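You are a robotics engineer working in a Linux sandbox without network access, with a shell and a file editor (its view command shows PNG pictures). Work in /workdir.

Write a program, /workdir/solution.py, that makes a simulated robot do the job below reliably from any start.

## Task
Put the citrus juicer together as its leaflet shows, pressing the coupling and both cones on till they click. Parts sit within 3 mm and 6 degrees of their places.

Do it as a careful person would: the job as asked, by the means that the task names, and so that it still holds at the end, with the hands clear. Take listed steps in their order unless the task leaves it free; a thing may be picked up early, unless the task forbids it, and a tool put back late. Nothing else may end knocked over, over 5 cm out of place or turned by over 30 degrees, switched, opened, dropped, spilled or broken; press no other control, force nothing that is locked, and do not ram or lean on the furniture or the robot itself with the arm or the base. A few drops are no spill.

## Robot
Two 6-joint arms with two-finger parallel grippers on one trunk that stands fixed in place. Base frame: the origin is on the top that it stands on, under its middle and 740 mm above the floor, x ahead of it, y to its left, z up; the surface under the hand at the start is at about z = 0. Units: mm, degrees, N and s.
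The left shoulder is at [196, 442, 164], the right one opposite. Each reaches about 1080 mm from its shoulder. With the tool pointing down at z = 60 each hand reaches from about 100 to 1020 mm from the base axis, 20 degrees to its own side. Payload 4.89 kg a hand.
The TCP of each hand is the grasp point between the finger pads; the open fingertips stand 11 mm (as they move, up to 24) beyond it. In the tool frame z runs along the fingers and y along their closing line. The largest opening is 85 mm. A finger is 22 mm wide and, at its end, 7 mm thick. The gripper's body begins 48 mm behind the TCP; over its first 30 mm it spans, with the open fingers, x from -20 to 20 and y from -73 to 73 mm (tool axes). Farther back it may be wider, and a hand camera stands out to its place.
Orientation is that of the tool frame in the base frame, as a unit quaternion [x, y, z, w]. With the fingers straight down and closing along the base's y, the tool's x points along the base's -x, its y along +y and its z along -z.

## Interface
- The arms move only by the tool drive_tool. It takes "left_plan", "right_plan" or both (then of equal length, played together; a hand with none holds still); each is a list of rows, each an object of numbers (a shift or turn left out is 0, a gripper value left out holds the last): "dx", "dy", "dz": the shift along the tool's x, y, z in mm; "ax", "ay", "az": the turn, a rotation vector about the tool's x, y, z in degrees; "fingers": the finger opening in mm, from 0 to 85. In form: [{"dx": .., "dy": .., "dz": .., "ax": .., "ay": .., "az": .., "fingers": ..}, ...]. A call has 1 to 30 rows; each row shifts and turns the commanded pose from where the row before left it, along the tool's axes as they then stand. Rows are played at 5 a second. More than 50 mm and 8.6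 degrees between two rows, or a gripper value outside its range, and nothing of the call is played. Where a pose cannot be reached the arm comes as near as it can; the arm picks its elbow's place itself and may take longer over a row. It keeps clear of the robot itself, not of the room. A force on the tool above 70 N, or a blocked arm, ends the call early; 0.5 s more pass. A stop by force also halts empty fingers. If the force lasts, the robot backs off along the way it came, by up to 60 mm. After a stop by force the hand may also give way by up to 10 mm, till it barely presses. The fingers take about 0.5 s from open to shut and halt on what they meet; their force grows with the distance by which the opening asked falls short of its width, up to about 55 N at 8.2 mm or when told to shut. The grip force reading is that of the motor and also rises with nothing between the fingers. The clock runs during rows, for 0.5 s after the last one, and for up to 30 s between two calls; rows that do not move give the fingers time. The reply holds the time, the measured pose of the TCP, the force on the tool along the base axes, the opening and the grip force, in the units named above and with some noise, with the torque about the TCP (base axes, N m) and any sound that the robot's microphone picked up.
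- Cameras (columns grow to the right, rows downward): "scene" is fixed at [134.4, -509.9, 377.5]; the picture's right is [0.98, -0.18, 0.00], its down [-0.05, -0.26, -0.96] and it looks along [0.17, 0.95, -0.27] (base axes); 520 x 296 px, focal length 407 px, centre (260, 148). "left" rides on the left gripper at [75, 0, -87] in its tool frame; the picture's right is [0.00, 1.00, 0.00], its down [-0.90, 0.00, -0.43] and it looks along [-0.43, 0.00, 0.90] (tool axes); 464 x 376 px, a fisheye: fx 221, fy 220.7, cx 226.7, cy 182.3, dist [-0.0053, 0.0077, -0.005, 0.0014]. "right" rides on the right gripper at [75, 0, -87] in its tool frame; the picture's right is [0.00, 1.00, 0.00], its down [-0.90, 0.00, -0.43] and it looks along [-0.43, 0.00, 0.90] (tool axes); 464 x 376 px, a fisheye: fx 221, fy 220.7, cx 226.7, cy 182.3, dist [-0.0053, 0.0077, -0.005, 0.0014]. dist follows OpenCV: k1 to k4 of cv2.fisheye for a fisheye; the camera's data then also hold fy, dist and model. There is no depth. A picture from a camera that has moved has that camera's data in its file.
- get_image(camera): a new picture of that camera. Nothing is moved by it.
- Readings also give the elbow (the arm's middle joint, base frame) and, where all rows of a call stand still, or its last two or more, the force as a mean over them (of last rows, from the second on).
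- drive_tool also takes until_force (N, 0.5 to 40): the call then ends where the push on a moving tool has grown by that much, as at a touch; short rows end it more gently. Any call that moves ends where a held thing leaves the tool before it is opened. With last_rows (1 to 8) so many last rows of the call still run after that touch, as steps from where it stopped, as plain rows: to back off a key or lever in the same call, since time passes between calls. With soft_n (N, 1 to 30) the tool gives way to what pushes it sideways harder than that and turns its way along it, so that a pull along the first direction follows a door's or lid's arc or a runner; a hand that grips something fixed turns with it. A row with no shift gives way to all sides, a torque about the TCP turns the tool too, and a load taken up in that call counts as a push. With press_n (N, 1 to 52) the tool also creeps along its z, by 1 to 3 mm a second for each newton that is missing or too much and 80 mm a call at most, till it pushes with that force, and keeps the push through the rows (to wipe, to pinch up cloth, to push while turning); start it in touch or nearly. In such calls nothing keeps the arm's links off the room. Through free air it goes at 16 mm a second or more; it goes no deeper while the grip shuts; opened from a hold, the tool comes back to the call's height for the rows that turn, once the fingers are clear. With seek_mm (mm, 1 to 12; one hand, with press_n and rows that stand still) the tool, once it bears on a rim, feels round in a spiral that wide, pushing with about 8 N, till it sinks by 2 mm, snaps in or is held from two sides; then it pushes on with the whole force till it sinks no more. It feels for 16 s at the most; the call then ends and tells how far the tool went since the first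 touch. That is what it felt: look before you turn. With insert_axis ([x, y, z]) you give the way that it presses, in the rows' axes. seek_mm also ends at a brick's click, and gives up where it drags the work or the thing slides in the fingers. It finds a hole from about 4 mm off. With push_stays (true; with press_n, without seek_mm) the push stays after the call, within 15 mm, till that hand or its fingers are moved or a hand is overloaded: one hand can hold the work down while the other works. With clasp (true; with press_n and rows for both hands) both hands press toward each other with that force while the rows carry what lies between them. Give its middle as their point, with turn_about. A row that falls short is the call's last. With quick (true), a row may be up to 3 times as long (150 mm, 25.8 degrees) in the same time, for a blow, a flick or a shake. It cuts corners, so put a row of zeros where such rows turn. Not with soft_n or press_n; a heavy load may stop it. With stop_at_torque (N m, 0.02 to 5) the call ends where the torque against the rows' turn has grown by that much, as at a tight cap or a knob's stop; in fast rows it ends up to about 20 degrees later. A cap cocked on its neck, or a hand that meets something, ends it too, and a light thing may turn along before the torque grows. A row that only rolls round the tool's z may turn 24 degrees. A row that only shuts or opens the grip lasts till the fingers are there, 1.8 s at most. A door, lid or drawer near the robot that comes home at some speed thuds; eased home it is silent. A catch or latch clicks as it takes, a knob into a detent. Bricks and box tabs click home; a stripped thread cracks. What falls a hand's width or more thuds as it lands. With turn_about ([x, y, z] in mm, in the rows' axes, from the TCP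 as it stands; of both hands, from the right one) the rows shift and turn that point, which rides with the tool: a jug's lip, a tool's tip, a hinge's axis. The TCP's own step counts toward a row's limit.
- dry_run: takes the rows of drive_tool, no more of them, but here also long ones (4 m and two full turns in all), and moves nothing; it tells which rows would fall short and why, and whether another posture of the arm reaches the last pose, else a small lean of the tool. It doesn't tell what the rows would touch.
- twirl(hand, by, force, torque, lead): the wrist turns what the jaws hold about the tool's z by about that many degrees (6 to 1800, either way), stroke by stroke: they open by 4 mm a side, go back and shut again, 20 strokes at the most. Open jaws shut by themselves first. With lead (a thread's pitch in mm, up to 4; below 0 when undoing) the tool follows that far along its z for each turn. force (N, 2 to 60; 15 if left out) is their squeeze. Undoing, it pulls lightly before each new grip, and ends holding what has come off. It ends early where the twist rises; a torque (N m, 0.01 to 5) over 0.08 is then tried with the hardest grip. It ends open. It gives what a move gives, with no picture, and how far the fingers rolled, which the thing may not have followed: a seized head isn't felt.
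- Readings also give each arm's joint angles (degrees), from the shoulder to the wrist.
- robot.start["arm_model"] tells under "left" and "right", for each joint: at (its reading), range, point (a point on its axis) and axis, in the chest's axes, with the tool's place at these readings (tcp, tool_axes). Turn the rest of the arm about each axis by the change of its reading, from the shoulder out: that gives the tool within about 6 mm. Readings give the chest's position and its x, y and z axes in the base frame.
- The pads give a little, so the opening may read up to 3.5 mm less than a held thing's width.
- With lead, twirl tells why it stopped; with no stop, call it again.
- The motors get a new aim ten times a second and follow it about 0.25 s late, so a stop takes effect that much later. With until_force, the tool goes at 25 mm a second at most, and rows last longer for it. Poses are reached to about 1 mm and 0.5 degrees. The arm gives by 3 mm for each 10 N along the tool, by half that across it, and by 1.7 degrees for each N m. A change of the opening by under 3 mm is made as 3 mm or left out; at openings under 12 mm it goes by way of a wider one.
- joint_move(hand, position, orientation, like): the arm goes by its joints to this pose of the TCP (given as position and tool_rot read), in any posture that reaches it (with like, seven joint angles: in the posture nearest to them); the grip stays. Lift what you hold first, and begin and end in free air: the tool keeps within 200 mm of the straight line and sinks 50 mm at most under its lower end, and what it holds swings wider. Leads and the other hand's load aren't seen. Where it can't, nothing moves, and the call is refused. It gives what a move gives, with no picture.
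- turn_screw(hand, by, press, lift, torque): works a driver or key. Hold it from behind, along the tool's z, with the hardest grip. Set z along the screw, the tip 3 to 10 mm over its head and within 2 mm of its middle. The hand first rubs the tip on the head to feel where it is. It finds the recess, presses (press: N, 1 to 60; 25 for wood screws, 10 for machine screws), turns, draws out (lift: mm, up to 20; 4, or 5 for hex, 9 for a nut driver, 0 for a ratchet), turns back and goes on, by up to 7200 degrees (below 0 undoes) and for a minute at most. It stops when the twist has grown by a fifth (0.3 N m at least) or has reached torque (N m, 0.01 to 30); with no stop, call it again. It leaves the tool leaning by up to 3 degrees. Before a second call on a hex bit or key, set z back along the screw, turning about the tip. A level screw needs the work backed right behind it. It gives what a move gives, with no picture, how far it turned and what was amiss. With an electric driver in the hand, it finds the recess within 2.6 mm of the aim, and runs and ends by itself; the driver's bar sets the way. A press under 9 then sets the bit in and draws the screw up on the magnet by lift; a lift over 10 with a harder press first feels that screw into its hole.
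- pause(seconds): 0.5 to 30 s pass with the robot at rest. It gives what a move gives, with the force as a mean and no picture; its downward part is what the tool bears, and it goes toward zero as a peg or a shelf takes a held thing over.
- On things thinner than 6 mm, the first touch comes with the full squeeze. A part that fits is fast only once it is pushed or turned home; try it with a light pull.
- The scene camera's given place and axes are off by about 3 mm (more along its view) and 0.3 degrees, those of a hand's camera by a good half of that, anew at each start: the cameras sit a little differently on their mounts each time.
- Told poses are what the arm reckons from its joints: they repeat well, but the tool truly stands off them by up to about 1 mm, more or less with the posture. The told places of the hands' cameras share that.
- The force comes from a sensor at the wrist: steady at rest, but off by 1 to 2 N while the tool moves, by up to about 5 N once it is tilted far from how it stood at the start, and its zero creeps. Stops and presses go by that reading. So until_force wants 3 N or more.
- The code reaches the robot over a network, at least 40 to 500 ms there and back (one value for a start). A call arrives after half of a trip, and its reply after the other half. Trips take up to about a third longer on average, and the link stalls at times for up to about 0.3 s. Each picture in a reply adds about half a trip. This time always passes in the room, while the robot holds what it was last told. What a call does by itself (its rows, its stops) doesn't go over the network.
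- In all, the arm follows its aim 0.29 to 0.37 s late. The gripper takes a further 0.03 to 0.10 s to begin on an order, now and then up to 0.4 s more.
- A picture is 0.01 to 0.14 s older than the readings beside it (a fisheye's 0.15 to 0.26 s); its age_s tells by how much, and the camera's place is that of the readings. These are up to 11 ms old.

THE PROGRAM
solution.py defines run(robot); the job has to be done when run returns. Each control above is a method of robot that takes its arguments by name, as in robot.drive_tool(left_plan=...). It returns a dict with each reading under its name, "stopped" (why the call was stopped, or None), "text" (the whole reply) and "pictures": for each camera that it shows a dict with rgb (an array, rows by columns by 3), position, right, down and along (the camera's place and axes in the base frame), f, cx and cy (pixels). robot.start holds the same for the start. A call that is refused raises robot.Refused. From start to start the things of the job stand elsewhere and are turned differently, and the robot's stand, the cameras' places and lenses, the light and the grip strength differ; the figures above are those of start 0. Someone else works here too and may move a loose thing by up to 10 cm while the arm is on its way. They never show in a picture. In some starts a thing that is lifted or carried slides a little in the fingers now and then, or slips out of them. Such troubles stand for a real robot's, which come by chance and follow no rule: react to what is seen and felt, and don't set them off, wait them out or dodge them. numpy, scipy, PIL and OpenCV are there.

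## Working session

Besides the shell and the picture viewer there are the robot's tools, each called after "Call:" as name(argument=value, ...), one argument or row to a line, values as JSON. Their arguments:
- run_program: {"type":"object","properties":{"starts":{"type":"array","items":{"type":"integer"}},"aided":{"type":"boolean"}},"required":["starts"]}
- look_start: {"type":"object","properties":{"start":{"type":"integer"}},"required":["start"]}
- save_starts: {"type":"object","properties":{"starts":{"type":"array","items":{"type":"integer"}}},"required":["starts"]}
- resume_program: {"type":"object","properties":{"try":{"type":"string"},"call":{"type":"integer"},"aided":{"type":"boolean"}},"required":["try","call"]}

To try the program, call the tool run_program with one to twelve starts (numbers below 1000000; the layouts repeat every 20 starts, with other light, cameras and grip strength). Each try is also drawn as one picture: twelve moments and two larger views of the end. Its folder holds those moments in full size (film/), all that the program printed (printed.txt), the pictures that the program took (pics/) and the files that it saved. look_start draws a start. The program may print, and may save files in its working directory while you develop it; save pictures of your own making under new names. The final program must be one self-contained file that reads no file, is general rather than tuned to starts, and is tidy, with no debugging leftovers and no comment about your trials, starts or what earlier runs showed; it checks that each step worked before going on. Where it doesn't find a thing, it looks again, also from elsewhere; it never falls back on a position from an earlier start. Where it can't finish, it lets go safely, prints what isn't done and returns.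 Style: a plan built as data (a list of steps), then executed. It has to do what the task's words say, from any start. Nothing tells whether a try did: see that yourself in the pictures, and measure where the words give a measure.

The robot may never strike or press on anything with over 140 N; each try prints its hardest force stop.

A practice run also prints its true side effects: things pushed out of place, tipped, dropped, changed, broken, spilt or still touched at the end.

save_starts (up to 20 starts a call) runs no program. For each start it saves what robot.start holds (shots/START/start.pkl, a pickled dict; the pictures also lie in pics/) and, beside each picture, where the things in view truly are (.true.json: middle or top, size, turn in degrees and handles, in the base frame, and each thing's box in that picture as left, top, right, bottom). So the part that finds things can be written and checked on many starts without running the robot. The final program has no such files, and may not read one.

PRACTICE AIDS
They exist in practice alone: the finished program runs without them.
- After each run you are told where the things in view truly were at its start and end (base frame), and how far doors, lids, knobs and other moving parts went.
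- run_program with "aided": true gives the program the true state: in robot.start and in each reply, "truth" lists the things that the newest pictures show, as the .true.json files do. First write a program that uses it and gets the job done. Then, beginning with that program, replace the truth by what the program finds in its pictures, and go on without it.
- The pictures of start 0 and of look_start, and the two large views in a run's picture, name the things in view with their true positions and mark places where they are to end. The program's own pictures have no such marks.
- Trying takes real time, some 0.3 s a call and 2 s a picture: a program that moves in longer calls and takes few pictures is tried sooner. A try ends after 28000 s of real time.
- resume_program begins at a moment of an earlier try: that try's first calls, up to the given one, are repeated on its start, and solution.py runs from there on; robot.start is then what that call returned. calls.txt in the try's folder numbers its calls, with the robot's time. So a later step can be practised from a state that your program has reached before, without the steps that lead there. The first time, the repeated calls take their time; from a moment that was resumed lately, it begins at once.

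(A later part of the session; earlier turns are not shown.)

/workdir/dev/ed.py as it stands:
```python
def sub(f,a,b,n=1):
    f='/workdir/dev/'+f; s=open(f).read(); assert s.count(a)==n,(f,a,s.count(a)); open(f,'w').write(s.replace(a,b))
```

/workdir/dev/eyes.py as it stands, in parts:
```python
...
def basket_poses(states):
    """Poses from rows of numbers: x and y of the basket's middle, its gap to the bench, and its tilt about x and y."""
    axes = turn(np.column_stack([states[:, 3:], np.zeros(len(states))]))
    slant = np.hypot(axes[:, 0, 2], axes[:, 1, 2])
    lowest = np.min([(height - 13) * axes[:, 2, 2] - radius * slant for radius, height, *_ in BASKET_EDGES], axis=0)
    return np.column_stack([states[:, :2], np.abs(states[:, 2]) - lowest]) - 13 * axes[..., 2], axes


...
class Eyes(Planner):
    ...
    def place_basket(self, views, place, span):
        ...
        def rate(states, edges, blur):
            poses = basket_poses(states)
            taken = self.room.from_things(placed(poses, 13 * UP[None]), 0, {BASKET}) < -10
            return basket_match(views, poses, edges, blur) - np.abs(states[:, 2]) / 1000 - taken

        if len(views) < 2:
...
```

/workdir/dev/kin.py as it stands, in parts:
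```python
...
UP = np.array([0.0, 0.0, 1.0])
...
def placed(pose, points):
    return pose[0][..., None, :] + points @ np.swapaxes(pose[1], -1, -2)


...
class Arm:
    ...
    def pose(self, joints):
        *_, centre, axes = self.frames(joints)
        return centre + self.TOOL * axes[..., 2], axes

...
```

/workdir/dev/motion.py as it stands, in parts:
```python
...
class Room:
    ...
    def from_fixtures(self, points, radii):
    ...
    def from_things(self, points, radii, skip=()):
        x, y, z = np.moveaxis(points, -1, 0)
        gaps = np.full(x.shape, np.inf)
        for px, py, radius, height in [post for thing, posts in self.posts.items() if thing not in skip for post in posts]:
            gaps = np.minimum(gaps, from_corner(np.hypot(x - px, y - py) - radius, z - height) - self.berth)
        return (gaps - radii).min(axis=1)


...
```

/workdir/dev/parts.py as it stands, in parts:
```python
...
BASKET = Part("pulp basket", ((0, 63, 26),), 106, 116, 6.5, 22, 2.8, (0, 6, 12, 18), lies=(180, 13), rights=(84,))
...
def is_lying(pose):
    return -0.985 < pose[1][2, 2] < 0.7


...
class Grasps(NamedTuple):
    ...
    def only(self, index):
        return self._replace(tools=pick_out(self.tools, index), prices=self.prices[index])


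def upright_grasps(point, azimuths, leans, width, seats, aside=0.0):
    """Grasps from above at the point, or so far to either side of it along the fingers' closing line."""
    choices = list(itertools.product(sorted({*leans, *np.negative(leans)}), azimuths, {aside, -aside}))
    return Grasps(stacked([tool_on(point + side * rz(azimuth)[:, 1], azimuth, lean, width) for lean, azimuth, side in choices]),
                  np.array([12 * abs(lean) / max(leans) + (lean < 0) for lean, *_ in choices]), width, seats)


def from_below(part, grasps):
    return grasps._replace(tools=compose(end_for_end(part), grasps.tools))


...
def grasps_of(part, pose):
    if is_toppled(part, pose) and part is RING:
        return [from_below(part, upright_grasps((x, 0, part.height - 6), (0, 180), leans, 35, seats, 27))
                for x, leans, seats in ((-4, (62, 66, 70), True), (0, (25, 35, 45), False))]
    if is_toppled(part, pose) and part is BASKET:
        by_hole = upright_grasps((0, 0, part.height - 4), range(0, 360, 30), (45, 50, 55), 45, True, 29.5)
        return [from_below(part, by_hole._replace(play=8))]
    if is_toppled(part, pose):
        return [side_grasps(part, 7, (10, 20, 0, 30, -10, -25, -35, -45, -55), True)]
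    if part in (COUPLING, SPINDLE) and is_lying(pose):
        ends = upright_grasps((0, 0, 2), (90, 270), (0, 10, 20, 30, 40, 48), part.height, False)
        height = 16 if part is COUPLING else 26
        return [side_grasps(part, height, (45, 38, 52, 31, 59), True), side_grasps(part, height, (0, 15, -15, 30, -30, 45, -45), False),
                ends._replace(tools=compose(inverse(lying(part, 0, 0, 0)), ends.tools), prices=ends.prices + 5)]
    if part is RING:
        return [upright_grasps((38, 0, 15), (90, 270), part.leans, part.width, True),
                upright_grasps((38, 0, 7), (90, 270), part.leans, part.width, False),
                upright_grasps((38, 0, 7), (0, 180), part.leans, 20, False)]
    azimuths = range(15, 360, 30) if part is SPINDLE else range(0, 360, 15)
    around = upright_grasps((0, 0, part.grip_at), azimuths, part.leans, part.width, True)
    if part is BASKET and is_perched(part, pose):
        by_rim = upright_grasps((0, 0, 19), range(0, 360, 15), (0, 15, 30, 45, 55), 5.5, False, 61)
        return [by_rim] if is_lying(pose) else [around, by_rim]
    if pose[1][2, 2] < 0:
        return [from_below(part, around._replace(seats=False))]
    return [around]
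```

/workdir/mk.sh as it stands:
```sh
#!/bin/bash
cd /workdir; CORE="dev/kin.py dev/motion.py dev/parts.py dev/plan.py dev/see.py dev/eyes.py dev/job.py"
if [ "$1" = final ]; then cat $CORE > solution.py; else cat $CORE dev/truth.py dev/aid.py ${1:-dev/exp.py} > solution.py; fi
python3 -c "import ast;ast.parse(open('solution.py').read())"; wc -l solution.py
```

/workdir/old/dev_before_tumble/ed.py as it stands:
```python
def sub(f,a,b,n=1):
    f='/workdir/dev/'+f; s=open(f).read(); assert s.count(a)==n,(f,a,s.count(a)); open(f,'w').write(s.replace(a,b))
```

```bash
cd /workdir && cat dev/plan.py dev/motion.py
```

```text
APPROACH = ((0, 0), (45, 0), (45, 45), (110, 0))
AMPLE = 15.0
SHOULDER_SWEEP = 220.0


class Carry(NamedTuple):
    hand: str
    grasp: Grasps
    goal: tuple
    to_seat: bool


class Planner(Body):
    def __init__(self, robot):
        super().__init__(robot)
        self.where = {}
        self.fitted = [BASE]
        self.keep_free = []

    def note(self, part, pose):
        self.where[part] = pose
        self.room.posts[part] = posts_of(part, pose)
        for hand, arm in self.arms.items() if part is BASE else ():
            near = min(math.dist(arm.root[:2], post[:2]) - post[2] for post in posts_of(PITCHER, pose)) < SHOULDER_SWEEP
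            self.cutoffs[hand] = -arm.side * heading_of(pose[0] - arm.root) - 90 if near else -np.inf

    def ahead(self, part):
        """A planner for the time when it is the part's turn; what has yet to be fitted counts in both its places."""
        later = copy.copy(self)
        later.room, later.where = copy.copy(self.room), dict(self.where)
        later.room.posts, later.fitted = dict(self.room.posts), list(ORDER[:ORDER.index(part)])
        later.room.berth += 5
        for earlier in later.fitted[len(self.fitted):]:
            later.note(earlier, raised(self.where[BASE], earlier.seat))
            later.room.posts[earlier] += self.room.posts[earlier]
        return later

    def open_to(self, hand, joints, at_juicer=False):
        """Which postures are on this side of a juicer that stands in the shoulder's way, and unlike those that weren't reached."""
        allowed = joints[:, 0] > (self.cutoffs[hand] if at_juicer or COUPLING in self.fitted else -np.inf)
        for dead_end in self.dead_ends[hand]:
            allowed &= np.abs(joints - dead_end).max(axis=1) > 15
        return allowed

    def room_for(self, hand, tools, gap, skip, skew=0.05):
        """The least clearance on the way down to each of the tool poses; the fingers have to close about level."""
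        slack = np.where((np.abs(tools[1][:, 2, 1]) < skew) & (tools[1][:, 2, 2] < -0.45), AMPLE, -1.0)
        for rise, back in APPROACH:
            alive = np.flatnonzero(slack >= 0)
            joints = self.arms[hand].joints(*raised(pick_out(tools, alive), rise, back))
            slack[alive] = np.minimum(slack[alive], self.slack(hand, joints, gap, skip=skip, partner=False))
            slack[alive[~self.open_to(hand, joints, BASE in skip)]] = -1
        return np.where(slack >= 0, slack, -np.inf)

    def detour(self, hand, tools):
        """A small price for turning the wrist far from how it stands."""
        return 1.5 * np.sqrt(np.abs(3 - (tools[1] * self.pose(hand)[1]).sum(axis=(-1, -2))))

    def worth(self, hand, part, pose, grasps):
        """How good each grasp is for taking the part from the pose or for leaving it there."""
        skip = {part, HOLDER} if part is SPINDLE and not is_lying(pose) else {part}
        tools = compose(pose, grasps.tools)
        if is_perched(part, pose):
            room = self.room_for(hand, tools, grasps.opening, {part, *self.fitted}, 0.5)
            return room + 4 * np.minimum(self.from_juicer(tools, grasps.opening), 3) - 20 * np.abs(tools[1][:, 2, 1]) - grasps.prices
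        if is_seated(part, pose):
            skip |= set(self.fitted) - {RING}
        return self.room_for(hand, tools, grasps.opening, skip) - grasps.prices

    def from_juicer(self, tools, gap):
        """The hand's clearance from the rims and the hub of the juicer at each of the tool poses."""
        balls = hand_balls(gap)
        x, y, z = np.moveaxis(placed(tools, balls[:, :3]) - self.where[BASE][0], -1, 0)
        gaps = [from_corner(np.maximum(np.hypot(x, y) - outer, inner - np.hypot(x, y)), z - height)
                for part in self.fitted for inner, outer, height in RELIEF[part]]
        return (np.min(gaps, axis=0) - balls[:, 3]).min(axis=-1)

    def best_tool(self, part, grasps, turns=(0,)):
        """The best hand and tool pose (in the part's frame) to work on a seated part while it makes the turns."""
        position, axes = self.where[part]
        worth = {hand: -grasps.prices - self.detour(hand, compose(self.where[part], grasps.tools))
                 - math.dist(self.pose(hand)[0], position) / 30 for hand in HANDS}
        for hand, angle in itertools.product(HANDS, turns):
            tools = compose((position, axes @ rz(angle)), grasps.tools)
            room = self.room_for(hand, tools, grasps.width, [part, *self.fitted])
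            worth[hand] += (room + 4 * np.minimum(self.from_juicer(tools, grasps.width), 3)) / len(turns)
        hand = max(HANDS, key=lambda hand: worth[hand].max())
        if worth[hand].max() < -60:
            raise Trouble(f"no hand reaches the {part.name}")
        return hand, pick_out(grasps.tools, worth[hand].argmax())

    def seats(self, part):
        """The poses that the part may take in the juicer, those that turn it least first; for a toppled one, those that stand it up."""
        if is_toppled(part, self.where[part]):
            spots, spins = self.spots(part, self.where[part][0])[:90:10], range(0, 360, 30 if part is BASKET else 360)
            return [compose(tilted(part, *spot, yaw, tilt), standing(0, 0, spin))
                    for spot, tilt, yaw, spin in itertools.product(spots, part.rights, range(0, 360, 30), spins)]
        key, period = KEYS.get(part, (part, 15))
        yaws = yaw_of(self.where[key]) + np.arange(0, 360, period)
        yaws = sorted(yaws, key=lambda yaw: abs(wrap(yaw - yaw_of(self.where[part]) - 180 * is_lying(self.where[part]))))
        return [standing(*self.where[BASE][0][:2], yaw, part.seat) for yaw in yaws]

    def spots(self, part, near):
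        """Free places on the bench, the roomy and near ones first."""
        spots = box(range(200, 540, 30), range(-330, 900, 30), [10])
        shunned = [*(arm.root for arm in self.arms.values()), *self.keep_free]
        clear = np.minimum.reduce([self.room.from_things(spots[:, None], 0, {part}), self.room.from_fixtures(spots[:, None], 0),
                                   *(np.linalg.norm((spots - place)[:, :2], axis=1) - 170 for place in shunned)])
        clear -= max(part.radius, part.height / 2)
        order = np.argsort(np.linalg.norm((spots - near)[:, :2], axis=1) - 5 * np.minimum(clear, 60))
        return spots[order[clear[order] > 12], :2]

    def resting_poses(self, part, spot):
        lies = part in (COUPLING, SPINDLE) or is_toppled(part, self.where[part])
        return [lying(part, *spot, yaw) if lies else standing(*spot, yaw) for yaw in range(0, 360, 30)]

    def best_seats(self, hand, part, grasps):
        """For each grasp, the worth of its best seat, and that seat."""
        seats = self.seats(part)
        worth, best = np.full(len(grasps.prices), -np.inf), np.zeros(len(grasps.prices), int)
        for index, seat in enumerate(seats):
            price = 3 * index / len(seats)
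            wanting = np.flatnonzero(worth < AMPLE - price)
            value = self.worth(hand, part, seat, grasps.only(wanting)) + grasps.prices[wanting] - price
            better = value > worth[wanting]
            worth[wanting[better]], best[wanting[better]] = value[better], index
        return worth, [seats[index] for index in best]

    def picks(self, part):
        """The hands and grasps that can take the part from where it is, with their worth."""
        pose = self.where[part]
        picks = [(hand, grasps, self.worth(hand, part, pose, grasps) - self.detour(hand, compose(pose, grasps.tools)))
                 for hand in HANDS for grasps in grasps_of(part, pose)]
        return [(hand, grasps.only(worth > -np.inf), worth[worth > -np.inf]) for hand, grasps, worth in picks if worth.max() > -np.inf]

    def neighbour(self, part):
        """The nearest loose part that could be moved away from this one, if there is any."""
        def distance(other):
            return math.dist(self.where[other][0][:2], self.where[part][0][:2])

        loose = [other for other in BULKY if other not in (*self.fitted, part) and distance(other) < 170]
        return next((other for other in sorted(loose, key=distance) if self.picks(other)), None)

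    def choose(self, part):
        """The next carry: to the part's seat, or else to a place from which a hand can take it there."""
        picks, options, toppled = self.picks(part), [], is_toppled(part, self.where[part])
        for hand, grasps, worth in picks:
            if grasps.seats and (toppled or part is ORDER[len(self.fitted)]):
                at_seat, seats = self.best_seats(hand, part, grasps)
                options += [(value, Carry(hand, grasps.only(i), seats[i], not toppled))
                            for i, value in enumerate(worth + at_seat) if value > -np.inf]
        if picks and not options:
            options = self.ahead(part).stagings(part, picks)
        if not options:
            raise Trouble(f"no hand reaches the {part.name}")
        return max(options, key=lambda option: option[0])[1]

    def stagings(self, part, picks):
        final = grasps_of(part, self.resting_poses(part, (0, 0))[0])[0]
        finals = {hand: final.only(np.isfinite(self.best_seats(hand, part, final)[0])) for hand in HANDS}
        options = []
        for rank, spot in enumerate(self.spots(part, self.where[part][0])[:120:2]):
            for rest in self.resting_poses(part, spot):
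                onward = max(self.worth(hand, part, rest, finals[hand]).max(initial=-np.inf) for hand in HANDS)
                for hand, grasps, worth in picks if onward > -np.inf else ():
                    values = worth + self.worth(hand, part, rest, grasps) + onward - rank
                    options += [(value, Carry(hand, grasps.only(i), rest, False)) for i, value in enumerate(values) if value > -np.inf]
            if options and rank >= 3:
                break
        return options


class Trouble(Exception):
    pass


MAST = np.vstack([np.linspace([12, 0, 110, 22], [-160, 0, 780, 22], 24),
                  [[-145, 0, 900, 85], [0, 0, 40, 45], [50, 0, 100, 32], [-40, 0, 100, 32]]])
HEADROOM = 100.0
BERTH = 4.0
FELL_SHORT = "out of reach"


def from_corner(side, top):
    return np.where((side > 0) & (top > 0), np.hypot(side, top), np.maximum(side, top))


class Room:
    def __init__(self):
        self.posts = {}
        self.wall = 560.0
        self.leaflet = None
        self.right_end = None
        self.berth = BERTH

    def from_fixtures(self, points, radii):
        x, y, z = np.moveaxis(points, -1, 0)
        gaps = [self.wall - 10 - y]
        if self.leaflet is None:
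            gaps.append(np.maximum(450 - x, z - 280))
        else:
            front, middle = self.leaflet
            slope = (front - x) * 0.885 + z * 0.466
            gaps.append(np.maximum.reduce([slope, z - 268, np.abs(y - middle) - 213]) - 8 - self.berth)
            gaps.append(np.maximum.reduce([slope, z - 268, y - self.right_end + 40]) - 8 - self.berth)
            gaps.append(np.maximum(z - 25, y - self.right_end))
            gaps.append(np.maximum(z - 115, y - self.right_end + 60))
            gaps.append(front + 190 - x)
        return (np.minimum.reduce(gaps) - radii).min(axis=1)

    def things_at(self, point):
        return [thing for thing, posts in self.posts.items() if any(math.dist(post[:2], point[:2]) < post[2] + 4 for post in posts)]

    def from_things(self, points, radii, skip=()):
        x, y, z = np.moveaxis(points, -1, 0)
        gaps = np.full(x.shape, np.inf)
        for px, py, radius, height in [post for thing, posts in self.posts.items() if thing not in skip for post in posts]:
            gaps = np.minimum(gaps, from_corner(np.hypot(x - px, y - py) - radius, z - height) - self.berth)
        return (gaps - radii).min(axis=1)


def rows_through(poses):
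    rows = []
    for (p, axes), (q, next_axes) in zip(poses, poses[1:]):
        values = [*(axes.T @ (q - p)), *turn_of(axes.T @ next_axes)]
        rows.append(dict(zip(("dx", "dy", "dz", "ax", "ay", "az"), map(float, values))))
    return rows


def blend(start, end, share):
    return start[0] + share * (end[0] - start[0]), turn(share * turn_of(end[1] @ start[1].T)) @ start[1]


def apart(first, second):
    return np.linalg.norm(first[0] - second[0]), np.linalg.norm(turn_of(first[1] @ second[1].T))


def straight(start, end, step):
    distance, angle = apart(start, end)
    count = max(1, math.ceil(distance / step), math.ceil(angle / 7.8))
    return [blend(start, end, (i + 1) / count) for i in range(count)]


class Body:
    def __init__(self, robot):
        self.robot = robot
        self.state = robot.start
        self.arms = {hand: Arm(hand, robot.start) for hand in HANDS}
        self.room = Room()
        self.loads = {hand: () for hand in HANDS}
        self.aims = {hand: self.pose(hand) for hand in HANDS}
        self.cutoffs = {hand: -np.inf for hand in HANDS}
        self.dead_ends = {hand: [] for hand in HANDS}
        self.clicks = 0
        self.random = np.random.default_rng(0)

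    def other(self, hand):
        return HANDS[1 - HANDS.index(hand)]

    def pose(self, hand):
        return np.array(self.state[hand + "_position"]), Rotation.from_quat(self.state[hand + "_tool_rot"]).as_matrix()

    def joints(self, hand):
        return np.delete(self.state[hand + "_joint angles"], 2)

    def gap(self, hand):
        return self.state[hand + "_finger_gap"]

    def shape(self, hand):
        return self.arms[hand].balls(self.joints(hand), self.gap(hand), self.loads[hand])

    def margins(self, hand, joints, gap, load=(), skip=(), partner=True):
        """For each posture, its least clearance from things and from the robot itself, and its height over the bench."""
        arm = self.arms[hand]
        joints = np.atleast_2d(joints)
        result = np.full((2, len(joints)), -999.0)
        valid = ((joints >= np.minimum(arm.low, self.joints(hand))) & (joints <= np.maximum(arm.high, self.joints(hand)))).all(axis=1)
        if not valid.any():
            return result
        groups = arm.balls(joints[valid], gap, load)
        moving, wrist, tool = joined(groups[1:]), joined(groups[5:]), joined(groups[8:])
        beside = self.shape(self.other(hand))
        result[0, valid] = np.minimum.reduce([
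            between(joined(groups[:3]), joined(slimmed(groups[5:]))) - 34,
            between(joined(groups[4:6]), (tool[0][:, 2:], tool[1][2:])) - 25,
            between(moving, (MAST[None, :, :3], MAST[:, 3])) - 12,
            between(joined(slimmed(groups[1:])), joined(beside if partner else beside[:1])) - 40,
            self.room.from_fixtures(*joined(groups[2:])),
            self.room.from_things(*moving, skip)])
        result[1, valid] = (wrist[0][..., 2] - wrist[1])[:, wrist[1] > 8].min(axis=1)
        return result

    def slack(self, *posture, **options):
        return self.margins(*posture, **options).min(axis=0)

    def force(self, hand):
        return np.array(self.state[hand + "_force"])

    def listen(self, reply):
        self.clicks += any(word in str(reply.get("heard", "")) for word in ("snap", "click"))
        return reply

    def drive(self, hand, rows, **options):
        """Plays the rows; returns why they ended early, if they did."""
        for first in range(0, len(rows), 30):
            self.state = self.listen(self.robot.drive_tool(**{hand + "_plan": rows[first:first + 30]}, **options))
            if self.state["stopped"] or FELL_SHORT in self.state["text"]:
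                self.aims[hand] = self.pose(hand)
                return self.state["stopped"] or FELL_SHORT
        return None

    def follow(self, hand, poses, fingers=None, **options):
        """Drives through the poses. Rows count from the commanded pose, which is kept track of here."""
        rows = rows_through([self.aims[hand], *poses])
        if fingers is not None:
            rows[0]["fingers"] = float(fingers)
        self.aims[hand] = poses[-1]
        return self.drive(hand, rows, **options)

    def advance(self, hand, pose, step, fingers=None, **guard):
        """Moves straight toward the pose, which takes several goes close to the robot's own body; tells whether it was stopped."""
        for _ in range(8):
            ended = self.follow(hand, straight(self.aims[hand], pose, step), fingers, **guard)
            if ended != FELL_SHORT:
                return bool(ended)
        self.give_up(hand, pose)

    def line(self, hand, pose, step=40.0, fingers=None):
        """Moves straight to the pose; on the way down, slowly and ready to stop at a touch."""
        guard = {"until_force": 12} if pose[0][2] < self.aims[hand][0][2] - 5 else {}
        if self.advance(hand, pose, step, fingers, **guard):
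            self.give_up(hand, pose)

    def give_up(self, hand, pose):
        if "left the tool" not in str(self.state["stopped"]):
            self.dead_ends[hand].append(self.arms[hand].joints(*pose))
        raise Trouble(f"the {hand} arm didn't get through")

    def shift(self, hand, height, step=40.0):
        self.line(hand, raised(self.aims[hand], height), step)

    def feel(self, hand, pose, step):
        """Moves toward the pose until something is touched; tells whether it was."""
        return self.advance(hand, pose, step, until_force=3.5)

    def settle(self, hand):
        """Lets a free hand come to rest, so that further moves count from where it truly is."""
        self.state = self.listen(self.robot.pause(seconds=0.5))
        self.aims[hand] = self.pose(hand)

    def grip(self, hand, gap):
        self.drive(hand, [{"fingers": float(gap)}, {}, {}])

    def spread(self, hand, gap):
        """Sets the opening of empty fingers, from higher up where they would brush against something."""
        for _ in range(3):
            shapes = [self.arms[hand].balls(self.joints(hand), opening)[-2] for opening in np.linspace(self.gap(hand), gap, 5)]
            if self.room.from_things(*joined(shapes))[0] > 2:
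                break
            self.shift(hand, 25)
        if abs(self.gap(hand) - gap) > 1:
            self.grip(hand, gap)

    def route(self, hand, start, goal):
        arm = self.arms[hand]

        def margins(joints):
            return self.margins(hand, joints, self.gap(hand), self.loads[hand]) - [[0], [HEADROOM]]

        def free(a, b):
            along = np.linspace(0, 1, int(np.abs(b - a).max() / 2.5) + 3)
            least = np.minimum(ends[:, :1] * (a is start) * (1 - along), ends[:, 1:] * (b is goal) * along) - 1
            return (margins(a + along[:, None] * (b - a)) >= least).all()

        ends = np.minimum(margins([start, goal]), 0)
        if free(start, goal):
            return [start, goal]
        nodes = [start, goal]
        for spread in (8, 18, 35):
            share = self.random.uniform(0, 1, (60, 1)).round(1).clip(0, 1)
            share[:15], share[15:30] = 0, 1
            position, axes = arm.pose(start + share * (goal - start))
            position = position + self.random.normal(0, 3 * spread, (60, 3)) + UP * self.random.uniform(20, 220, (60, 1))
            vias = arm.joints(position, axes)
            vias[:, 5] = (start + share * (goal - start))[:, 5] + self.random.normal(0, spread, 60)
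            nodes += list(vias[margins(vias).min(axis=0) > 5][:30])
            table = np.array(nodes)
            cost = np.linalg.norm((table[:, None] - table) * [1, 1, 1, 0.6, 0.6, 0.3], axis=-1) + 10
            known = set()
            for _ in range(150):
                before = shortest_path(cost, indices=0, return_predecessors=True)[1]
                if before[1] < 0:
                    break
                chain = [1]
                while chain[0] != 0:
                    chain.insert(0, before[chain[0]])
                for i, j in zip(chain, chain[1:]):
                    if (i, j) not in known and not free(nodes[i], nodes[j]):
                        cost[i, j] = cost[j, i] = np.inf
                        break
                    known.add((i, j))
                else:
                    return [nodes[i] for i in chain]
        return None

    def sweep(self, hand, route, step=44.0, angle=7.5, sinking=12.0):
        fine = np.vstack([np.linspace(a, b, int(np.abs(b - a).max() / 0.3) + 2) for a, b in zip(route, route[1:])])
        position, axes = self.arms[hand].pose(fine)
        swing = np.degrees(Rotation.from_matrix(axes[1:] @ axes[:-1].transpose(0, 2, 1)).magnitude())
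        drop = -np.diff(position[:, 2]) * (position[1:, 2] < 230)
        effort = np.maximum.reduce([np.linalg.norm(np.diff(position, axis=0), axis=1) / step, swing / angle, drop / sinking])
        effort = np.concatenate([[0], np.cumsum(effort)])
        picks = np.searchsorted(effort, np.linspace(0, effort[-1], math.ceil(effort[-1] * 1.08) + 2)).clip(0, len(fine) - 1)
        return list(zip(position[picks], axes[picks]))

    def in_reach(self, hand, poses):
        if len(poses) > 31:
            poses = [poses[i] for i in np.linspace(0, len(poses) - 1, 31).round().astype(int)]
        rows = rows_through([self.pose(hand)] + poses[1:])
        return "fall short" not in self.listen(self.robot.dry_run(**{hand + "_plan": rows}))["text"]

    def travel_to(self, hand, goal):
        for _ in range(3):
            route = self.route(hand, self.joints(hand), goal)
            if route is None:
                break
            poses = self.sweep(hand, route)
            if not self.in_reach(hand, poses):
                continue
            ended = self.follow(hand, straight(self.aims[hand], poses[1], 46) + poses[2:])
            if apart(self.pose(hand), poses[-1])[0] > 4:
                self.settle(hand)
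            if ended not in (None, FELL_SHORT):
                self.give_up(hand, poses[-1])
            if apart(self.pose(hand), poses[-1])[0] < 15:
                return True
        return False

    def make_room(self, hand, joints):
        idle = self.other(hand)
        worker = joined(slimmed(self.arms[hand].balls(joints, self.gap(hand), self.loads[hand])[1:]))
        rests = np.array([[heading, lift, 55 - lift, 55, 90, 0] for heading in range(-60, 91, 15) for lift in (-12, 0)], float)
        rests = rests[(self.slack(idle, rests, 85) > 5) & (rests[:, 0] > self.cutoffs[idle])]
        shapes = joined(self.arms[idle].balls(rests, 85))
        room = np.array([between(worker, (points[None], shapes[1])).min() for points in shapes[0]])
        wanted = np.clip(room.max(initial=0) - 15, 42, 110)
        present = between(worker, joined(self.shape(idle))).min()
        if present > wanted and self.joints(idle)[0] > self.cutoffs[idle]:
            return True
        order = np.argsort(-np.minimum(room, 200) + 0.1 * np.abs(rests[:, 0]))
        return any(self.travel_to(idle, rests[i]) for i in order[:4] if room[i] > 40) or present > 42

    def travel(self, hand, pose, then=()):
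        """Takes the hand to the pose, with the other arm out of the way of that one and of those that follow."""
        joints = self.arms[hand].joints(*stacked([pose, *then]))
        if self.make_room(hand, joints) and self.travel_to(hand, joints[0]):
            return True
        way = np.vstack([np.linspace(self.joints(hand), joints[0], 8)[1:], joints])
        return self.make_room(hand, way) and self.travel_to(hand, joints[0])

    def reach(self, hand, pose, then=()):
        if not self.travel(hand, pose, then):
            self.give_up(hand, pose)
```

```bash
cd /workdir && cat dev/see.py; cat dev/exp_lean.py; cat /tmp/g.py
```

```text
# Tints: weights of red, green and blue that set a part off from what lies behind it.
LIGHT, DARK = (0.33, 0.33, 0.33), (-0.33, -0.33, -0.33)
ORANGE, BLUE = (0.7, 0.0, -0.7), (-0.7, 0.0, 0.7)
YELLOW, GREEN = (-0.2, 0.8, -0.6), (-0.5, 0.8, -0.3)


class Look(NamedTuple):
    spot: tuple             # colour, radius and height by which the part is spotted from above
    outlines: list          # convex bodies, each with its tint (None where either side may be the lighter one)
    enough: float           # the match of the outlines from which on the part counts as seen
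    marks: list = ()        # outlines that tell how it is turned
    facing: tuple = ()      # the side from which the marks show best


# Colours: ranges of hue, saturation and brightness, in shares of the bench's colour.
ANY = (-999, 999)
GREENISH = (75, 135), (0.3, 9), ANY
GLINTING = "bare metal, which has no colour of its own but strong contrasts"
LOOKS = {
    BASKET: Look((None, 60.5, 25.5), [(lathe((62.6, 25.7)), LIGHT), (lathe((59.5, 25.5)), DARK), (lathe((6.8, 7.4)), DARK)], 0.17),
    BASE: Look((None, 52, 67.5), [(lathe((58, 5), (57.2, 54), (54.2, 67.5)), LIGHT), (lathe((54.2, 67.5)), LIGHT),
                                  (lathe((50.1, 67)), DARK)], 0.21, [(box((-28, 28), (-58,), (24, 38)), DARK)], (0, -1, 0.8)),
    RING: Look((((5, 33), (0.2, 9), ANY), 44, 2), [(lathe((44.7, 0), (44.7, 3)), ORANGE), (lathe((11.2, 1.5)), BLUE)], 0.5,
               [(box((35.5, 41), (-8, 8), (2, 22)), None), (box((36, 41), (-8, 8), (21,)), LIGHT)], (-0.3, 0, 1)),
    LEMON: Look((((38, 64), (0.5, 9), ANY), 27, 14), [(lathe((28, 0), (27.3, 13), (22, 26), (13.6, 38), (2, 46)), YELLOW)], 0.55),
    LIME: Look((GREENISH, 20, 10), [(lathe((21.5, 0), (21.8, 2), (16.2, 18), (10.8, 27), (1.8, 34)), YELLOW)], 0.55),
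    COVER: Look((GREENISH, 11, 58), [(lathe((10.5, 49), (10.2, 63.5)), GREEN)], 0.5),
    HOLDER: Look((((22, 58), (0.14, 0.5), (0.5, 9)), 25, 16),
                 [(box((-28, 28), (-22, 22), (0, 18)), ORANGE), (box((-28, 28), (-22, 22), (18,)), None)], 0.4),
    COUPLING: Look(((ANY, (-9, 0.45), (-9, 0.65)), 13, 13), [(lathe((10.6, 0), (10.6, 30)), DARK)], 0.55),
    PITCHER: Look((None, 56.5, 59.5), [(lathe((58.3, 59.5)), LIGHT), (lathe((54.8, 59.5)), DARK), (lathe((48.3, 2.5)), LIGHT),
                                       (lathe((15.2, 39.3)), LIGHT), (lathe((11.7, 39.3)), DARK)], 0.14,
                  [(box((55, 82), (-3.5, 3.5), (13, 19.5)), LIGHT), (box((55, 91), (-2.5, 2.5), (12, 56)), LIGHT)], (0.3, 0.3, 1)),
    SPINDLE: Look((GLINTING, 20, 7), [(lathe((5, 0), (5.4, 18), (5.4, 40)), LIGHT), (lathe((2.8, 18), (2.8, 54)), LIGHT)], 0.2)}
UNDERSIDE = [(lathe((49.5, 0)), LIGHT), (lathe((6.6, 0)), DARK), (lathe((62.6, 16), (62.6, 26)), None)]
# The basket's round edges: radius, height, the face from which they show, and whether they show from the side as well.
BASKET_EDGES = ((62.6, 25.7, 1, True), (62.6, 16, -1, True), (49.5, 0, -1, True), (59.5, 25.5, 1, False), (52.5, 18, 1, False))
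SOCKET, BORE = [(lathe((5.4, 30)), DARK)], [(lathe((3.7, 30)), DARK)]
PADS = [*((box((-9.6, 10.7), (side * 42.2, side * 44.4), (-27.2, 7.7)), DARK) for side in (-1, 1)),
        *((box((10.7,), (side * 44.4, side * 49.6), (-27.2, 7.7)), None) for side in (-1, 1))]


def outline(eye, points, spacing=2.5):
    """Evenly spaced points along the edge of a convex body as it is seen from the eye."""
    ahead = unit(points.mean(axis=0) - eye)
    rays = points - eye
    flat = rays @ np.linalg.svd([ahead])[2][1:].T / np.maximum(rays @ ahead, 1)[:, None]
    hull = cv2.convexHull((flat * 1000).astype(np.float32), returnPoints=False)[:, 0]
    hull = np.append(hull, hull[0])
    length = np.append(0, np.cumsum(np.linalg.norm(np.diff(flat[hull], axis=0), axis=1))) * np.linalg.norm(points.mean(axis=0) - eye)
    at = np.linspace(0, length[-1], int(np.clip(length[-1] / spacing, 16, 90)), endpoint=False)
    return np.stack([np.interp(at, length, points[hull, axis]) for axis in range(3)], axis=-1)


def doubled(vectors):
    """Vectors of the picture with their angle doubled, so that opposite ones are alike."""
    x, y = np.moveaxis(vectors, -1, 0)
    return np.stack([x * x - y * y, 2 * x * y], axis=-1)


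def finger_bodies(gap):
    tip, half = tip_reach(gap), gap / 2
    sizes = ((12, half - 0.5, half + 8, tip - 40, tip + 1), (14, half + 5, half + 15, tip - 50, tip - 14),
             (19, half, half + 32, tip - 70, tip - 41), (22, 0, 78, -82, -48))
    return [box((-wide, wide), side * np.linspace(inner, outer, 4), (back, front))
            for side in (-1, 1) for wide, inner, outer, back, front in sizes]


class View:
    """A hand camera's picture, the pose that it was taken from, and where in it nothing is in the way."""

    def __init__(self, picture, tool, mount):
        self.rgb = cv2.GaussianBlur(picture["rgb"].astype(np.float32), (0, 0), 0.9)
        self.tool = tool
        self.camera = tool[0] + tool[1] @ mount, np.array([picture[key] for key in ("right", "down", "along")]).T
        self.focal, self.centre = np.array([picture["f"], picture["fy"]]), np.array([picture["cx"], picture["cy"]])
        self.bend = [*picture["dist"][::-1], 1.0]
        rows, columns = np.indices(self.rgb.shape[:2])
        self.shown = (np.hypot(columns - self.centre[0], rows - self.centre[1]) < 1.04 * self.focal[0]).astype(np.uint8)
        self.shown[[0, 1, -2, -1]] = self.shown[:, [0, 1, -2, -1]] = 0
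        self.fields = {}

    def project(self, points):
        local = (points - self.camera[0]) @ self.camera[1]
        off = np.maximum(np.hypot(local[..., 0], local[..., 1]), 1e-9)
        angle = np.arctan2(off, local[..., 2])
        bent = angle * np.polyval(self.bend, np.minimum(angle, 1.3) ** 2)
        return local[..., :2] * (bent / off)[..., None] * self.focal + self.centre

    def sample(self, image, pixels):
        flat = np.asarray(pixels, np.float32).reshape(-1, pixels.shape[-2], 2)
        return cv2.remap(image, flat, None, cv2.INTER_LINEAR).reshape(pixels.shape[:-1] + image.shape[2:])

    def sees(self, points):
        return self.sample(self.shown, self.project(points)) > 0

    def hide(self, points):
        cv2.fillPoly(self.shown, [self.project(outline(self.camera[0], points)).round().astype(np.int32)], 0)

    def hide_balls(self, centres, radii):
        for centre, radius in zip(centres, radii):
            ray = centre - self.camera[0]
            if np.linalg.norm(ray) > radius + 20 and unit(ray) @ self.camera[1][:, 2] > 0:
                self.hide(centre + circle(1.1 * radius, 0, 12)[:, :2] @ np.linalg.svd([ray])[2][1:])

    def blurred(self):
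        view = copy.copy(self)
        view.rgb, view.fields = cv2.GaussianBlur(self.rgb, (0, 0), 2), {}
        return view

    def slopes(self, tint):
        """The picture's gradient toward a tint, scaled so that all clear edges are about equally strong."""
        if tint not in self.fields:
            level = np.sqrt(self.rgb + 4) @ np.float32(tint)
            field = np.dstack([cv2.Scharr(level, -1, 1, 0), cv2.Scharr(level, -1, 0, 1)])
            size = np.linalg.norm(field, axis=-1)
            grain = np.percentile(size[self.shown > 0], 35)
            self.fields[tint] = field / (cv2.dilate(size, np.ones((5, 5))) + 3 * grain)[..., None]
        return self.fields[tint]

    def runs_along(self, loops, blur):
        """At each point of the loops, how much the edges near it run along the loop, and whether it shows."""
        if blur not in self.fields:
            self.fields[blur] = blur * cv2.GaussianBlur(doubled(self.slopes(LIGHT)) * self.shown[..., None], (0, 0), blur)
        pixels = self.project(loops)
        tangents = unit(np.roll(pixels, -1, axis=-2) - np.roll(pixels, 1, axis=-2))
        return -(self.sample(self.fields[blur], pixels) * doubled(tangents)).sum(axis=-1), self.sample(self.shown, pixels)

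    def from_above(self, image, xs, ys, height=0.0):
        """The image as it would lie on a level plane, and how much each cell of that plane counts."""
        points = box(xs, ys, [height]).reshape(len(xs), len(ys), 3)
        pixels = self.project(points)
        steep = (self.camera[0][2] - height) / np.linalg.norm(points - self.camera[0], axis=-1)
        return self.sample(image, pixels), np.float32(self.sample(self.shown, pixels) * np.maximum(steep - 0.45, 0))

    def tones(self):
        """The picture in shares of the bench's own colour, which takes the light and the camera's cast out of it."""
        if "tones" not in self.fields:
            colours, weights = self.from_above(self.rgb, np.arange(120, 500, 10), self.camera[0][1] + np.arange(-400, 400, 10))
            self.fields["tones"] = self.rgb / np.median(colours[weights >= 0.5 * weights.max()] + 1, axis=0)
        return self.fields["tones"]

    def likeness(self, colour):
        """How much each pixel is of a colour (ranges of hue, saturation and brightness), or else of a light line."""
        if colour is GLINTING:
            level = np.log(self.rgb.mean(axis=-1) + 5)
            return 1.7 * np.tanh(10 * np.abs(cv2.GaussianBlur(level, (0, 0), 0.7) - cv2.GaussianBlur(level, (0, 0), 4)))
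        if colour is None:
            level = np.sqrt(self.rgb.mean(axis=-1))
            ridge = level - cv2.GaussianBlur(level, (0, 0), 1.5)
            return np.tanh(ridge / (3 * np.median(np.abs(ridge[self.shown > 0]))))
        values = cv2.cvtColor(self.tones(), cv2.COLOR_RGB2HSV)
        low, high = np.float32(colour).T
        return np.clip(0.5 + np.minimum(values - low, high - values) / np.float32([10, 0.08, 0.2]), 0, 1).min(axis=-1)

    def matches(self, looks, pose, moves):
        """How well the outlines lie on edges of the picture after each small move, and how many of their points show."""
        total, count = np.zeros(len(moves[0])), 0
        for body, tint in looks:
            points = outline((self.camera[0] - pose[0]) @ pose[1], body)
            pixels = self.project(placed(pose, points))
            normals = unit(np.roll(pixels, -1, axis=0) - np.roll(pixels, 1, axis=0))[:, ::-1] * [1, -1]
            normals *= -np.sign(((pixels - pixels.mean(axis=0)) * normals).sum())
            seen = self.sample(self.shown, pixels) > 0
            if seen.any():
                moved = self.project(placed(compose(pose, moves), points[seen]))
                along = (self.sample(self.slopes(tint or LIGHT), moved) * normals[seen]).sum(axis=-1)
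                total += (along if tint else 1.3 * np.abs(along) - 0.3).sum(axis=-1)
                count += seen.sum()
        return total, count


STILL = np.zeros((1, 3)), np.eye(3)[None]


def match(views, looks, pose, moves=STILL):
    totals, counts = zip(*(view.matches(looks, pose, moves) for view in views))
    return sum(totals) / (sum(counts) + 5)


def best_step(views, looks, pose, steps, pivot):
    """The pose after the step (a shift and a turn about the pivot, in its own axes) that matches best, and its match."""
    turns = turn(steps[:, 3:])
    moves = steps[:, :3] + pivot - turns @ pivot, turns
    scores = match(views, looks, pose, moves)
    return compose(pose, pick_out(moves, scores.argmax())), scores.max()


def fit(views, looks, pose, spans, pivot=np.zeros(3)):
    """Shifts and turns a pose within the spans (the longest step of each kind) till its outlines match."""
    spans = np.array(spans, float)
    nearest = min(np.linalg.norm(view.camera[0] - pose[0]) / view.focal[0] for view in views)
    size = max(np.linalg.norm(body - pivot, axis=1).max() for body, _ in looks)
    reach = np.linalg.norm(spans[:, :3], axis=1) + size * np.radians(np.linalg.norm(spans[:, 3:], axis=1))
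    counts = np.ceil(reach / (1.5 * nearest)).astype(int)
    for _ in range(4):
        pose, score = best_step(views, looks, pose, box(*(np.linspace(-1, 1, 2 * count + 1) for count in counts)) @ spans, pivot)
        spans, counts = 1.1 * spans / counts[:, None], np.full(len(spans), 2)
    return pose, score


CELL = 3.0


def mosaic(views, image_of, xs, ys, height=0.0):
    flat = [view.from_above(image_of(view), xs, ys, height) for view in views]
    return sum(cue * weight for cue, weight in flat) / (sum(weight for _, weight in flat) + 0.02)


def sightings(views, spot, xs, ys, level):
    """The likely places of a spot (colour, radius, height) above a level: a disc of the colour, or a ring of edges."""
    colour, radius, height = spot
    offsets = CELL * np.arange(-int(radius / CELL) - 6, int(radius / CELL) + 7)
    distance = np.hypot(offsets, offsets[:, None])
    inside = np.abs(distance - radius) < 2 if colour is None else distance < radius
    around = np.abs(distance - radius - (7 if colour is None else 11)) < 4
    cue = mosaic(views, lambda view: view.likeness(colour), xs, ys, level + height)
    score = cv2.filter2D(cue, -1, inside / inside.sum() - around / around.sum())
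    peaks = np.argwhere(score >= np.maximum(cv2.dilate(score, np.ones((15, 15))), 0.35))
    return sorted(((score[i, j], np.array([xs[i], ys[j], level + 1])) for i, j in peaks), key=lambda entry: -entry[0])


def bench_edge(views):
    """Where the dark joint between the bench and the wall on the left runs, if it shows."""
    xs, ys = np.arange(130, 560, CELL), np.arange(400, 1300, CELL)
    total, count = np.zeros((2, len(ys)))
    for view in views:
        light, weight = view.from_above(view.tones().mean(axis=-1), xs, ys)
        weight = cv2.erode(weight, np.ones((1, 11)))
        dip = np.minimum(np.roll(light, 4, axis=1), np.roll(light, -4, axis=1)) - light
        total += (weight * np.clip(dip / 0.06, -1, 1)).sum(axis=0)
        count += weight.sum(axis=0)
    score = total / (count + 3)
    return ys[score.argmax()], score.max()


def leaflet_place(views, edge):
    """The front edge and the middle of the white leaflet that stands behind the parts."""
    xs, ys = np.arange(420, 640, CELL), np.arange(edge - 800, edge, CELL)
    light = mosaic(views, lambda view: view.tones().min(axis=-1), xs, ys)
    step = np.clip(np.roll(light, -2, axis=0) - np.roll(light, 2, axis=0), 0, 0.3) / 0.3
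    step = cv2.dilate(step, np.ones((3, 1)))[3:-3]
    along = np.abs(CELL * np.arange(-85, 86))
    score = ndimage.correlate1d(step, np.where(along < 210, 1.0, -1.0) / (420 / CELL), axis=1, mode="constant")
    i, j = np.unravel_index(score.argmax(), score.shape)
    return xs[i + 3], ys[j], score[i, j]


YAWS = np.arange(0, 360, 2.0)


def bearings(view, marks, position, slant):
    """For each yaw, how well the marks of a part with that slant match, and how many of their points show."""
    moves = np.zeros((5, 3)), turn(YAWS[:5, None] * UP) @ rz(-YAWS[2])
    result = np.zeros((2, len(YAWS)))
    for first in range(0, len(YAWS), 5):
        result[0, first:first + 5], result[1, first:first + 5] = view.matches(marks, (position, slant @ rz(YAWS[first + 2])), moves)
    return result


def lettering(view, position):
    """The same for the dark brand name on the band round the motor base."""
    band = np.stack([circle(57.8, height, len(YAWS)) for height in range(16, 47)]) @ rz(90)
    rays = view.camera[0] - position - band[15]
    sharpness = (unit(rays) * unit(band[15] * [1, 1, 0])).sum(axis=-1) * view.focal[0] / np.linalg.norm(rays, axis=-1)
    weight = view.sees(position + band[6:-6]).all(axis=0) * np.clip(4 * sharpness - 1, 0, 1)
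    light = view.sample(view.rgb, view.project(position + band)).mean(axis=-1) + 1
    dark = np.clip((1 - light / ndimage.grey_closing(light, (11, 1)))[11:20].max(axis=0) / 0.13, 0, 1)
    return 55 * ndimage.uniform_filter1d([weight * (2 * dark - 1), weight], 29, mode="wrap")


def basket_match(views, poses, edges, blur):
    """For each pose of the basket, how well those of its edges that face a camera lie on edges of the pictures."""
    total, count = 0, 0
    for (radius, height, face, outside), view in itertools.product(edges, views):
        loops = placed(poses, circle(radius, height, 24))
        rays, outward = view.camera[0] - loops, loops - loops.mean(axis=1, keepdims=True)
        facing = (face * (rays * poses[1][:, None, :, 2]).sum(axis=-1) > 0) | outside & ((rays * outward).sum(axis=-1) > 0)
        along, shown = view.runs_along(loops, blur)
        total, count = total + (facing * along).sum(axis=-1), count + (facing * shown).sum(axis=-1)
    return total / (count + 12 * len(edges))


def shows_slots(view, pose):
    """Whether the sixteen slots of the basket's floor are to be seen where the pose has them."""
    points = placed(pose, np.stack([circle(radius, 1.5, 96) for radius in (24, 30, 36)]))
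    power = np.abs(np.fft.rfft(view.sample(view.rgb, view.project(points)).mean(axis=(0, 2)))) ** 2
    return view.sees(points).mean() > 0.7 and power[15:18].sum() > 0.4 * (power[8:40].sum() + 1000)


def socket_turn(view, pose):
    """By how much the coupling's hexagon socket is turned against the pose."""
    light = view.sample(view.rgb, view.project(placed(pose, circle(5.2, 30, 60)))).mean(axis=-1)
    return -np.angle(np.fft.rfft(light)[6], deg=True) / 6
def body(job):
    seed=int(job.robot.start['pictures']['scene']['rgb'].astype(int).sum()); rng=np.random.default_rng(seed)
    for _,step,*a in PLAN[:5]: getattr(job,step.__name__)(*a)
    part=BASKET
    def drop(_):
        job.make_way(part); goal,to_seat=job.pick(part)
        if not to_seat: job.set_down(goal); return False
        hand,_,grasp=job.held
        for _ in range(60):
            other=[PITCHER,PITCHER,PITCHER,LEMON,LIME,RING,HOLDER,COVER][rng.integers(8)]
            r=rng.uniform(60,100) if other is PITCHER else rng.uniform(25,75)
            t=compose((job.where[other][0]*[1,1,0]+r*rz(rng.uniform(0,360))[:,0]+UP*rng.uniform(140,200),goal[1]),grasp.tools)
            if job.slack(hand,job.arms[hand].joints(*t),job.gap(hand),job.loads[hand])[0]>0: break
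        job.reach(hand,t); job.grip(hand,grasp.width+8); job.say('DROPPED',other.name,round(r)); job.put_back(); return True
    for k in range(6): job.persist(drop,part)
    job.fit(part)
def run(robot): devrun(robot,body)
exec(open('/workdir/dev/env.py').read())
import re
run=int(sys.argv[1])
for s,S in allshots(run):
    L=open(f'/workdir/runs/{run:03d}_start{s}/log.txt').read().split('\n'); tilt=None
    for k,l in enumerate(L):
        m=re.search(r'place_basket.*span 25.*tilt (\d+)',l)
        if m: tilt=int(m.group(1))
        if 'choose' in l and tilt is not None and tilt>2:
            seg=[]
            for x in L[k+1:k+40]:
                if 'choose' in x or 'retrieve' in x or 'DROPPED' in x: break
                seg.append(x)
            g=[re.search(r'grip . (\S+) -> (\S+) \[(.*?)\] \[(.*?)\]',x) for x in seg if ' grip ' in x]
            shut=[x for x in g if x.group(1)=='0']
            out='left' if any('left the tool' in x for x in seg) else 'fail' if any('Trying' in x for x in seg) else 'ok'
            if out!='ok' or len(sys.argv)>2: print(s,l.split()[0],'tilt',tilt,l.split('choose')[1].split()[0],'lean'+l.split('lean')[1],out,'shut',[(x.group(2),x.group(4).split()) for x in shut[:1]],'last z',g[-1].group(3).split()[-1] if g else '')
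            if out=='ok': tilt=None
```

```bash
cd /workdir && cp -r dev old/dev_before_fix44 && python3 - <<'E'
exec(open('/workdir/dev/ed.py').read())
sub('parts.py','''by_hole = upright_grasps((0, 0, part.height - 4), range(0, 360, 30), (45, 50, 55), 45, True, 29.5)
        return [from_below(part, by_hole._replace(play=8))]''','''by_hole = upright_grasps((0, 0, part.height - 5), range(0, 360, 30), (48, 52, 56), 43, True, 29.5)
        return [from_below(part, by_hole._replace(play=9))]''')
sub('parts.py','''(0, 15, 30, 45, 55), 5.5, False, 61)
        return [by_rim] if is_lying(pose) else [around, by_rim]''','''(0, 15, 30, 45, 55), 4.5, False, 61)
        return [by_rim, around.only(around.prices < 6)] if pose[1][2, 2] > 0.85 else [by_rim]''')
sub('eyes.py','''            poses = basket_poses(states)
            taken = self.room.from_things(placed(poses, 13 * UP[None]), 0, {BASKET}) < -10
''','''            poses = basket_poses(states)
            middles = placed(poses, 13 * UP[None])
            taken = np.minimum(self.room.from_things(middles, 0, {BASKET}), self.room.from_fixtures(middles, 0)) < -10
''')
E
./mk.sh dev/exp_lean.py; sed -i 's/for k in range(6): job.persist/for k in range(4): job.persist/' dev/exp_lean.py; ./mk.sh dev/exp_lean.py; cat dev/aid.py | head -100
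```

```text
2066 solution.py
2066 solution.py


# ---------------- development logging (not part of the final program)
import pickle,sys,traceback,time as _time
class Dev(Job):
    def __init__(s,robot):
        super().__init__(robot); s.T={}; s.shots=[]; s.seen=set(); s.truth(robot.start); s.depth=0; s.stack=[]
    def say(s,*a): print('%4.0f'%s.state['time_s'],' '*s.depth,*a)
    def truth(s,r):
        s.seen={t['name'] for t in r.get('truth') or []}
        for t in r.get('truth') or []: s.T[t['name']]=t
    def listen(s,r):
        if r.get('heard'): s.say('heard',r['heard'])
        if r.get('stopped') and 'as much as was asked' not in r['stopped']: s.say('STOPPED',r['stopped'][:170])
        if r.get('pictures'): s.truth(r)
        if 'out of reach' in r['text'] and 'time_s' in r: s.say('FELLSHORT',[l[-70:] for l in r['text'].split('\n') if 'out of reach' in l])
        return super().listen(r)
    def look(s,h):
        v=super().look(h)
        s.shots.append(dict(tag=' '.join(s.stack),hand=h,pic=s.latest[h][0],mount=s.mounts[h],shown=np.packbits(v.shown),truth=dict(s.T),seen=s.seen,fitted=[p.name for p in s.fitted],
            where={p.name:q for p,q in s.where.items()},held=s.held and (s.held[1].name,s.held[2].tools),state={k:v for k,v in s.state.items() if k not in('pictures','truth','text')}))
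        s.say('look',len(s.shots)-1,h[0],v.camera[0].round())
        return v
    def err(s,part):
        q=s.where.get(part)
        if q is None: return ''
        m=middle_of(part,q); out='at %s yaw %.0f%s'%(m.round(1),yaw_of(q),' lying' if is_lying(q) else '')
        if TN[part] in s.seen:
            t=truepose(s.T,part); d=m-middle_of(part,t); a=wrap(yaw_of(q)-yaw_of(t))
            out+=' ERR %s yaw %.0f tilt %s'%(d.round(1),a,s.T[TN[part]]['tilt'])
        return out
    def follow(s,h,poses,fingers=None,**o):
        r=super().follow(h,poses,fingers,**o)
        if s.stack and s.stack[-1].split(':')[0] in('push','tap_about','wiggle','sink'): s.say('.',s.pose(h)[0].round(1),s.force(h),s.gap(h))
        return r
    def grip(s,h,g):
        super().grip(h,g); s.say('grip',h[0],g,'->',s.gap(h),s.pose(h)[0].round(1),s.force(h))
    def route(s,h,*a):
        r=super().route(h,*a)
        if r is None: s.say('NOROUTE',h,np.round(a[0]),np.round(a[1]),s.margins(h,[a[0],a[1]],s.gap(h),s.loads[h]).round().tolist(),'other',s.joints(s.other(h)))
        return r
    def in_reach(s,*a):
        r=super().in_reach(*a)
        if not r: s.say('OUT OF REACH')
        return r
    def choose(s,part):
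        c=super().choose(part); t=compose(s.where[part],c.grasp.tools)
        s.say('choose',c.hand,'seat' if c.to_seat else 'stage %s'%c.goal[0].round(),'lean %.0f'%math.degrees(math.acos(min(1,-t[1][2,2]))),'w',c.grasp.width); return c
def _wrap(name,after=None):
    f=getattr(Job,name)
    def g(s,*a,**k):
        part=next((x for x in a if isinstance(x,Part)),None) or (s.held and name in('insert','put_back','set_down') and s.held.part) or None
        if not after: s.say(name,part.name if part else '')
        s.stack.append(name+(':'+part.name.split()[-2 if part in (LIME,LEMON) else -1] if part else '')); s.depth+=1
        try: r=f(s,*a,**k)
        finally: s.stack.pop(); s.depth-=1
        if after: s.say(name,part.name if part else '',after(s,part,r,a))
        return r
    setattr(Dev,name,g)
for n in 'fit gather pick insert press_home put_back set_down retrieve search check_seat push wiggle tap_about examine align straighten'.split(): _wrap(n)
_scores=[]
_fit=fit
def fit(*a,**k):
    r=_fit(*a,**k); _scores.append(round(float(r[1]),2)); return r
_rf=refine_freely
Dev.free=0
def refine_freely(*a):
    r=_rf(*a); Dev.free=round(max(Dev.free,float(r[1])),2); return r
_fp=Job.find_perched
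def _fp2(s,part): Dev.free=0; return _fp(s,part)
Job.find_perched=_fp2
_wrap('track',lambda s,p,r,a:f'{r} {_scores[-1]} '+s.err(p))
_wrap('find',lambda s,p,r,a:f'{r} '+s.err(p))
_wrap('find_perched',lambda s,p,r,a:f'{r} {_scores[-1:]} {s.free} '+s.err(p)+' z-axis %s'%s.where[p][1][:,2].round(2)+' TRUE %s %s'%(s.T[TN[p]]['centre'],s.T[TN[p]]['tilt']))
_wrap('place_basket',lambda s,p,r,a:f'{r} span {a[2]} n {len(a[0])} tilt %.0f '%math.degrees(math.acos(np.clip(s.where[BASKET][1][2,2],-1,1)))+'at %s TRUE %s %s'%(middle_of(BASKET,s.where[BASKET]).round(),s.T[TN[BASKET]]['centre'],s.T[TN[BASKET]]['tilt']))
_wrap('orient_anew',lambda s,p,r,a:s.err(p))
_wrap('orient',lambda s,p,r,a:f'{r} '+s.err(p))
_wrap('read_coupling',lambda s,p,r,a:f'{_scores[-3:]} {COUPLING in s.oriented} '+s.err(COUPLING))
_wrap('calibrate',lambda s,p,r,a:f'{_scores[-1]} {s.mounts[a[0]].round(1)}')
_wrap('slide',lambda s,p,r,a:'%.1f'%r)
_wrap('sink',lambda s,p,r,a:'short %.1f'%r)
_wrap('inspect',lambda s,p,r,a:'' if r else 'NO VANTAGE')
_wrap('survey',lambda s,p,r,a:f'wall {s.room.wall} leaflet {s.room.leaflet}')
_wrap('make_room',lambda s,p,r,a:'' if r else 'NO ROOM')
_say=Dev.say
Dev.say=lambda s,*a:None if a[0] in('make_room','inspect') and not a[-1] else _say(s,*a)
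def devrun(robot,body):
    out=sys.stdout; sys.stdout=open('log.txt','w',buffering=1); np.set_printoptions(suppress=True,linewidth=200)
    job=Dev(robot); t0=_time.process_time()
    try: body(job); print('DONE')
    except Trouble as e: print('TROUBLE',e)
    except Exception: print(traceback.format_exc())
    finally:
        print('cpu %.0f'%(_time.process_time()-t0)); pickle.dump(job.shots,open('shots.pkl','wb')); sys.stdout=out
def whole(job):
    try:
        for _,step,*a in PLAN: getattr(job,step.__name__)(*a)
    finally: job.stand_clear()
```

```bash
cd /workdir && python3 - <<'E'
exec(open('/workdir/dev/ed.py').read())
sub('parts.py','''        return [by_rim, around.only(around.prices < 6)] if pose[1][2, 2] > 0.85 else [by_rim]''','''        by_hub = upright_grasps((0, 0, part.grip_at), azimuths, (0, 6), part.width, True)
        return [by_rim, by_hub] if pose[1][2, 2] > 0.85 else [by_rim]''')
E
./mk.sh dev/exp_lean.py
```

```text
2067 solution.py
```

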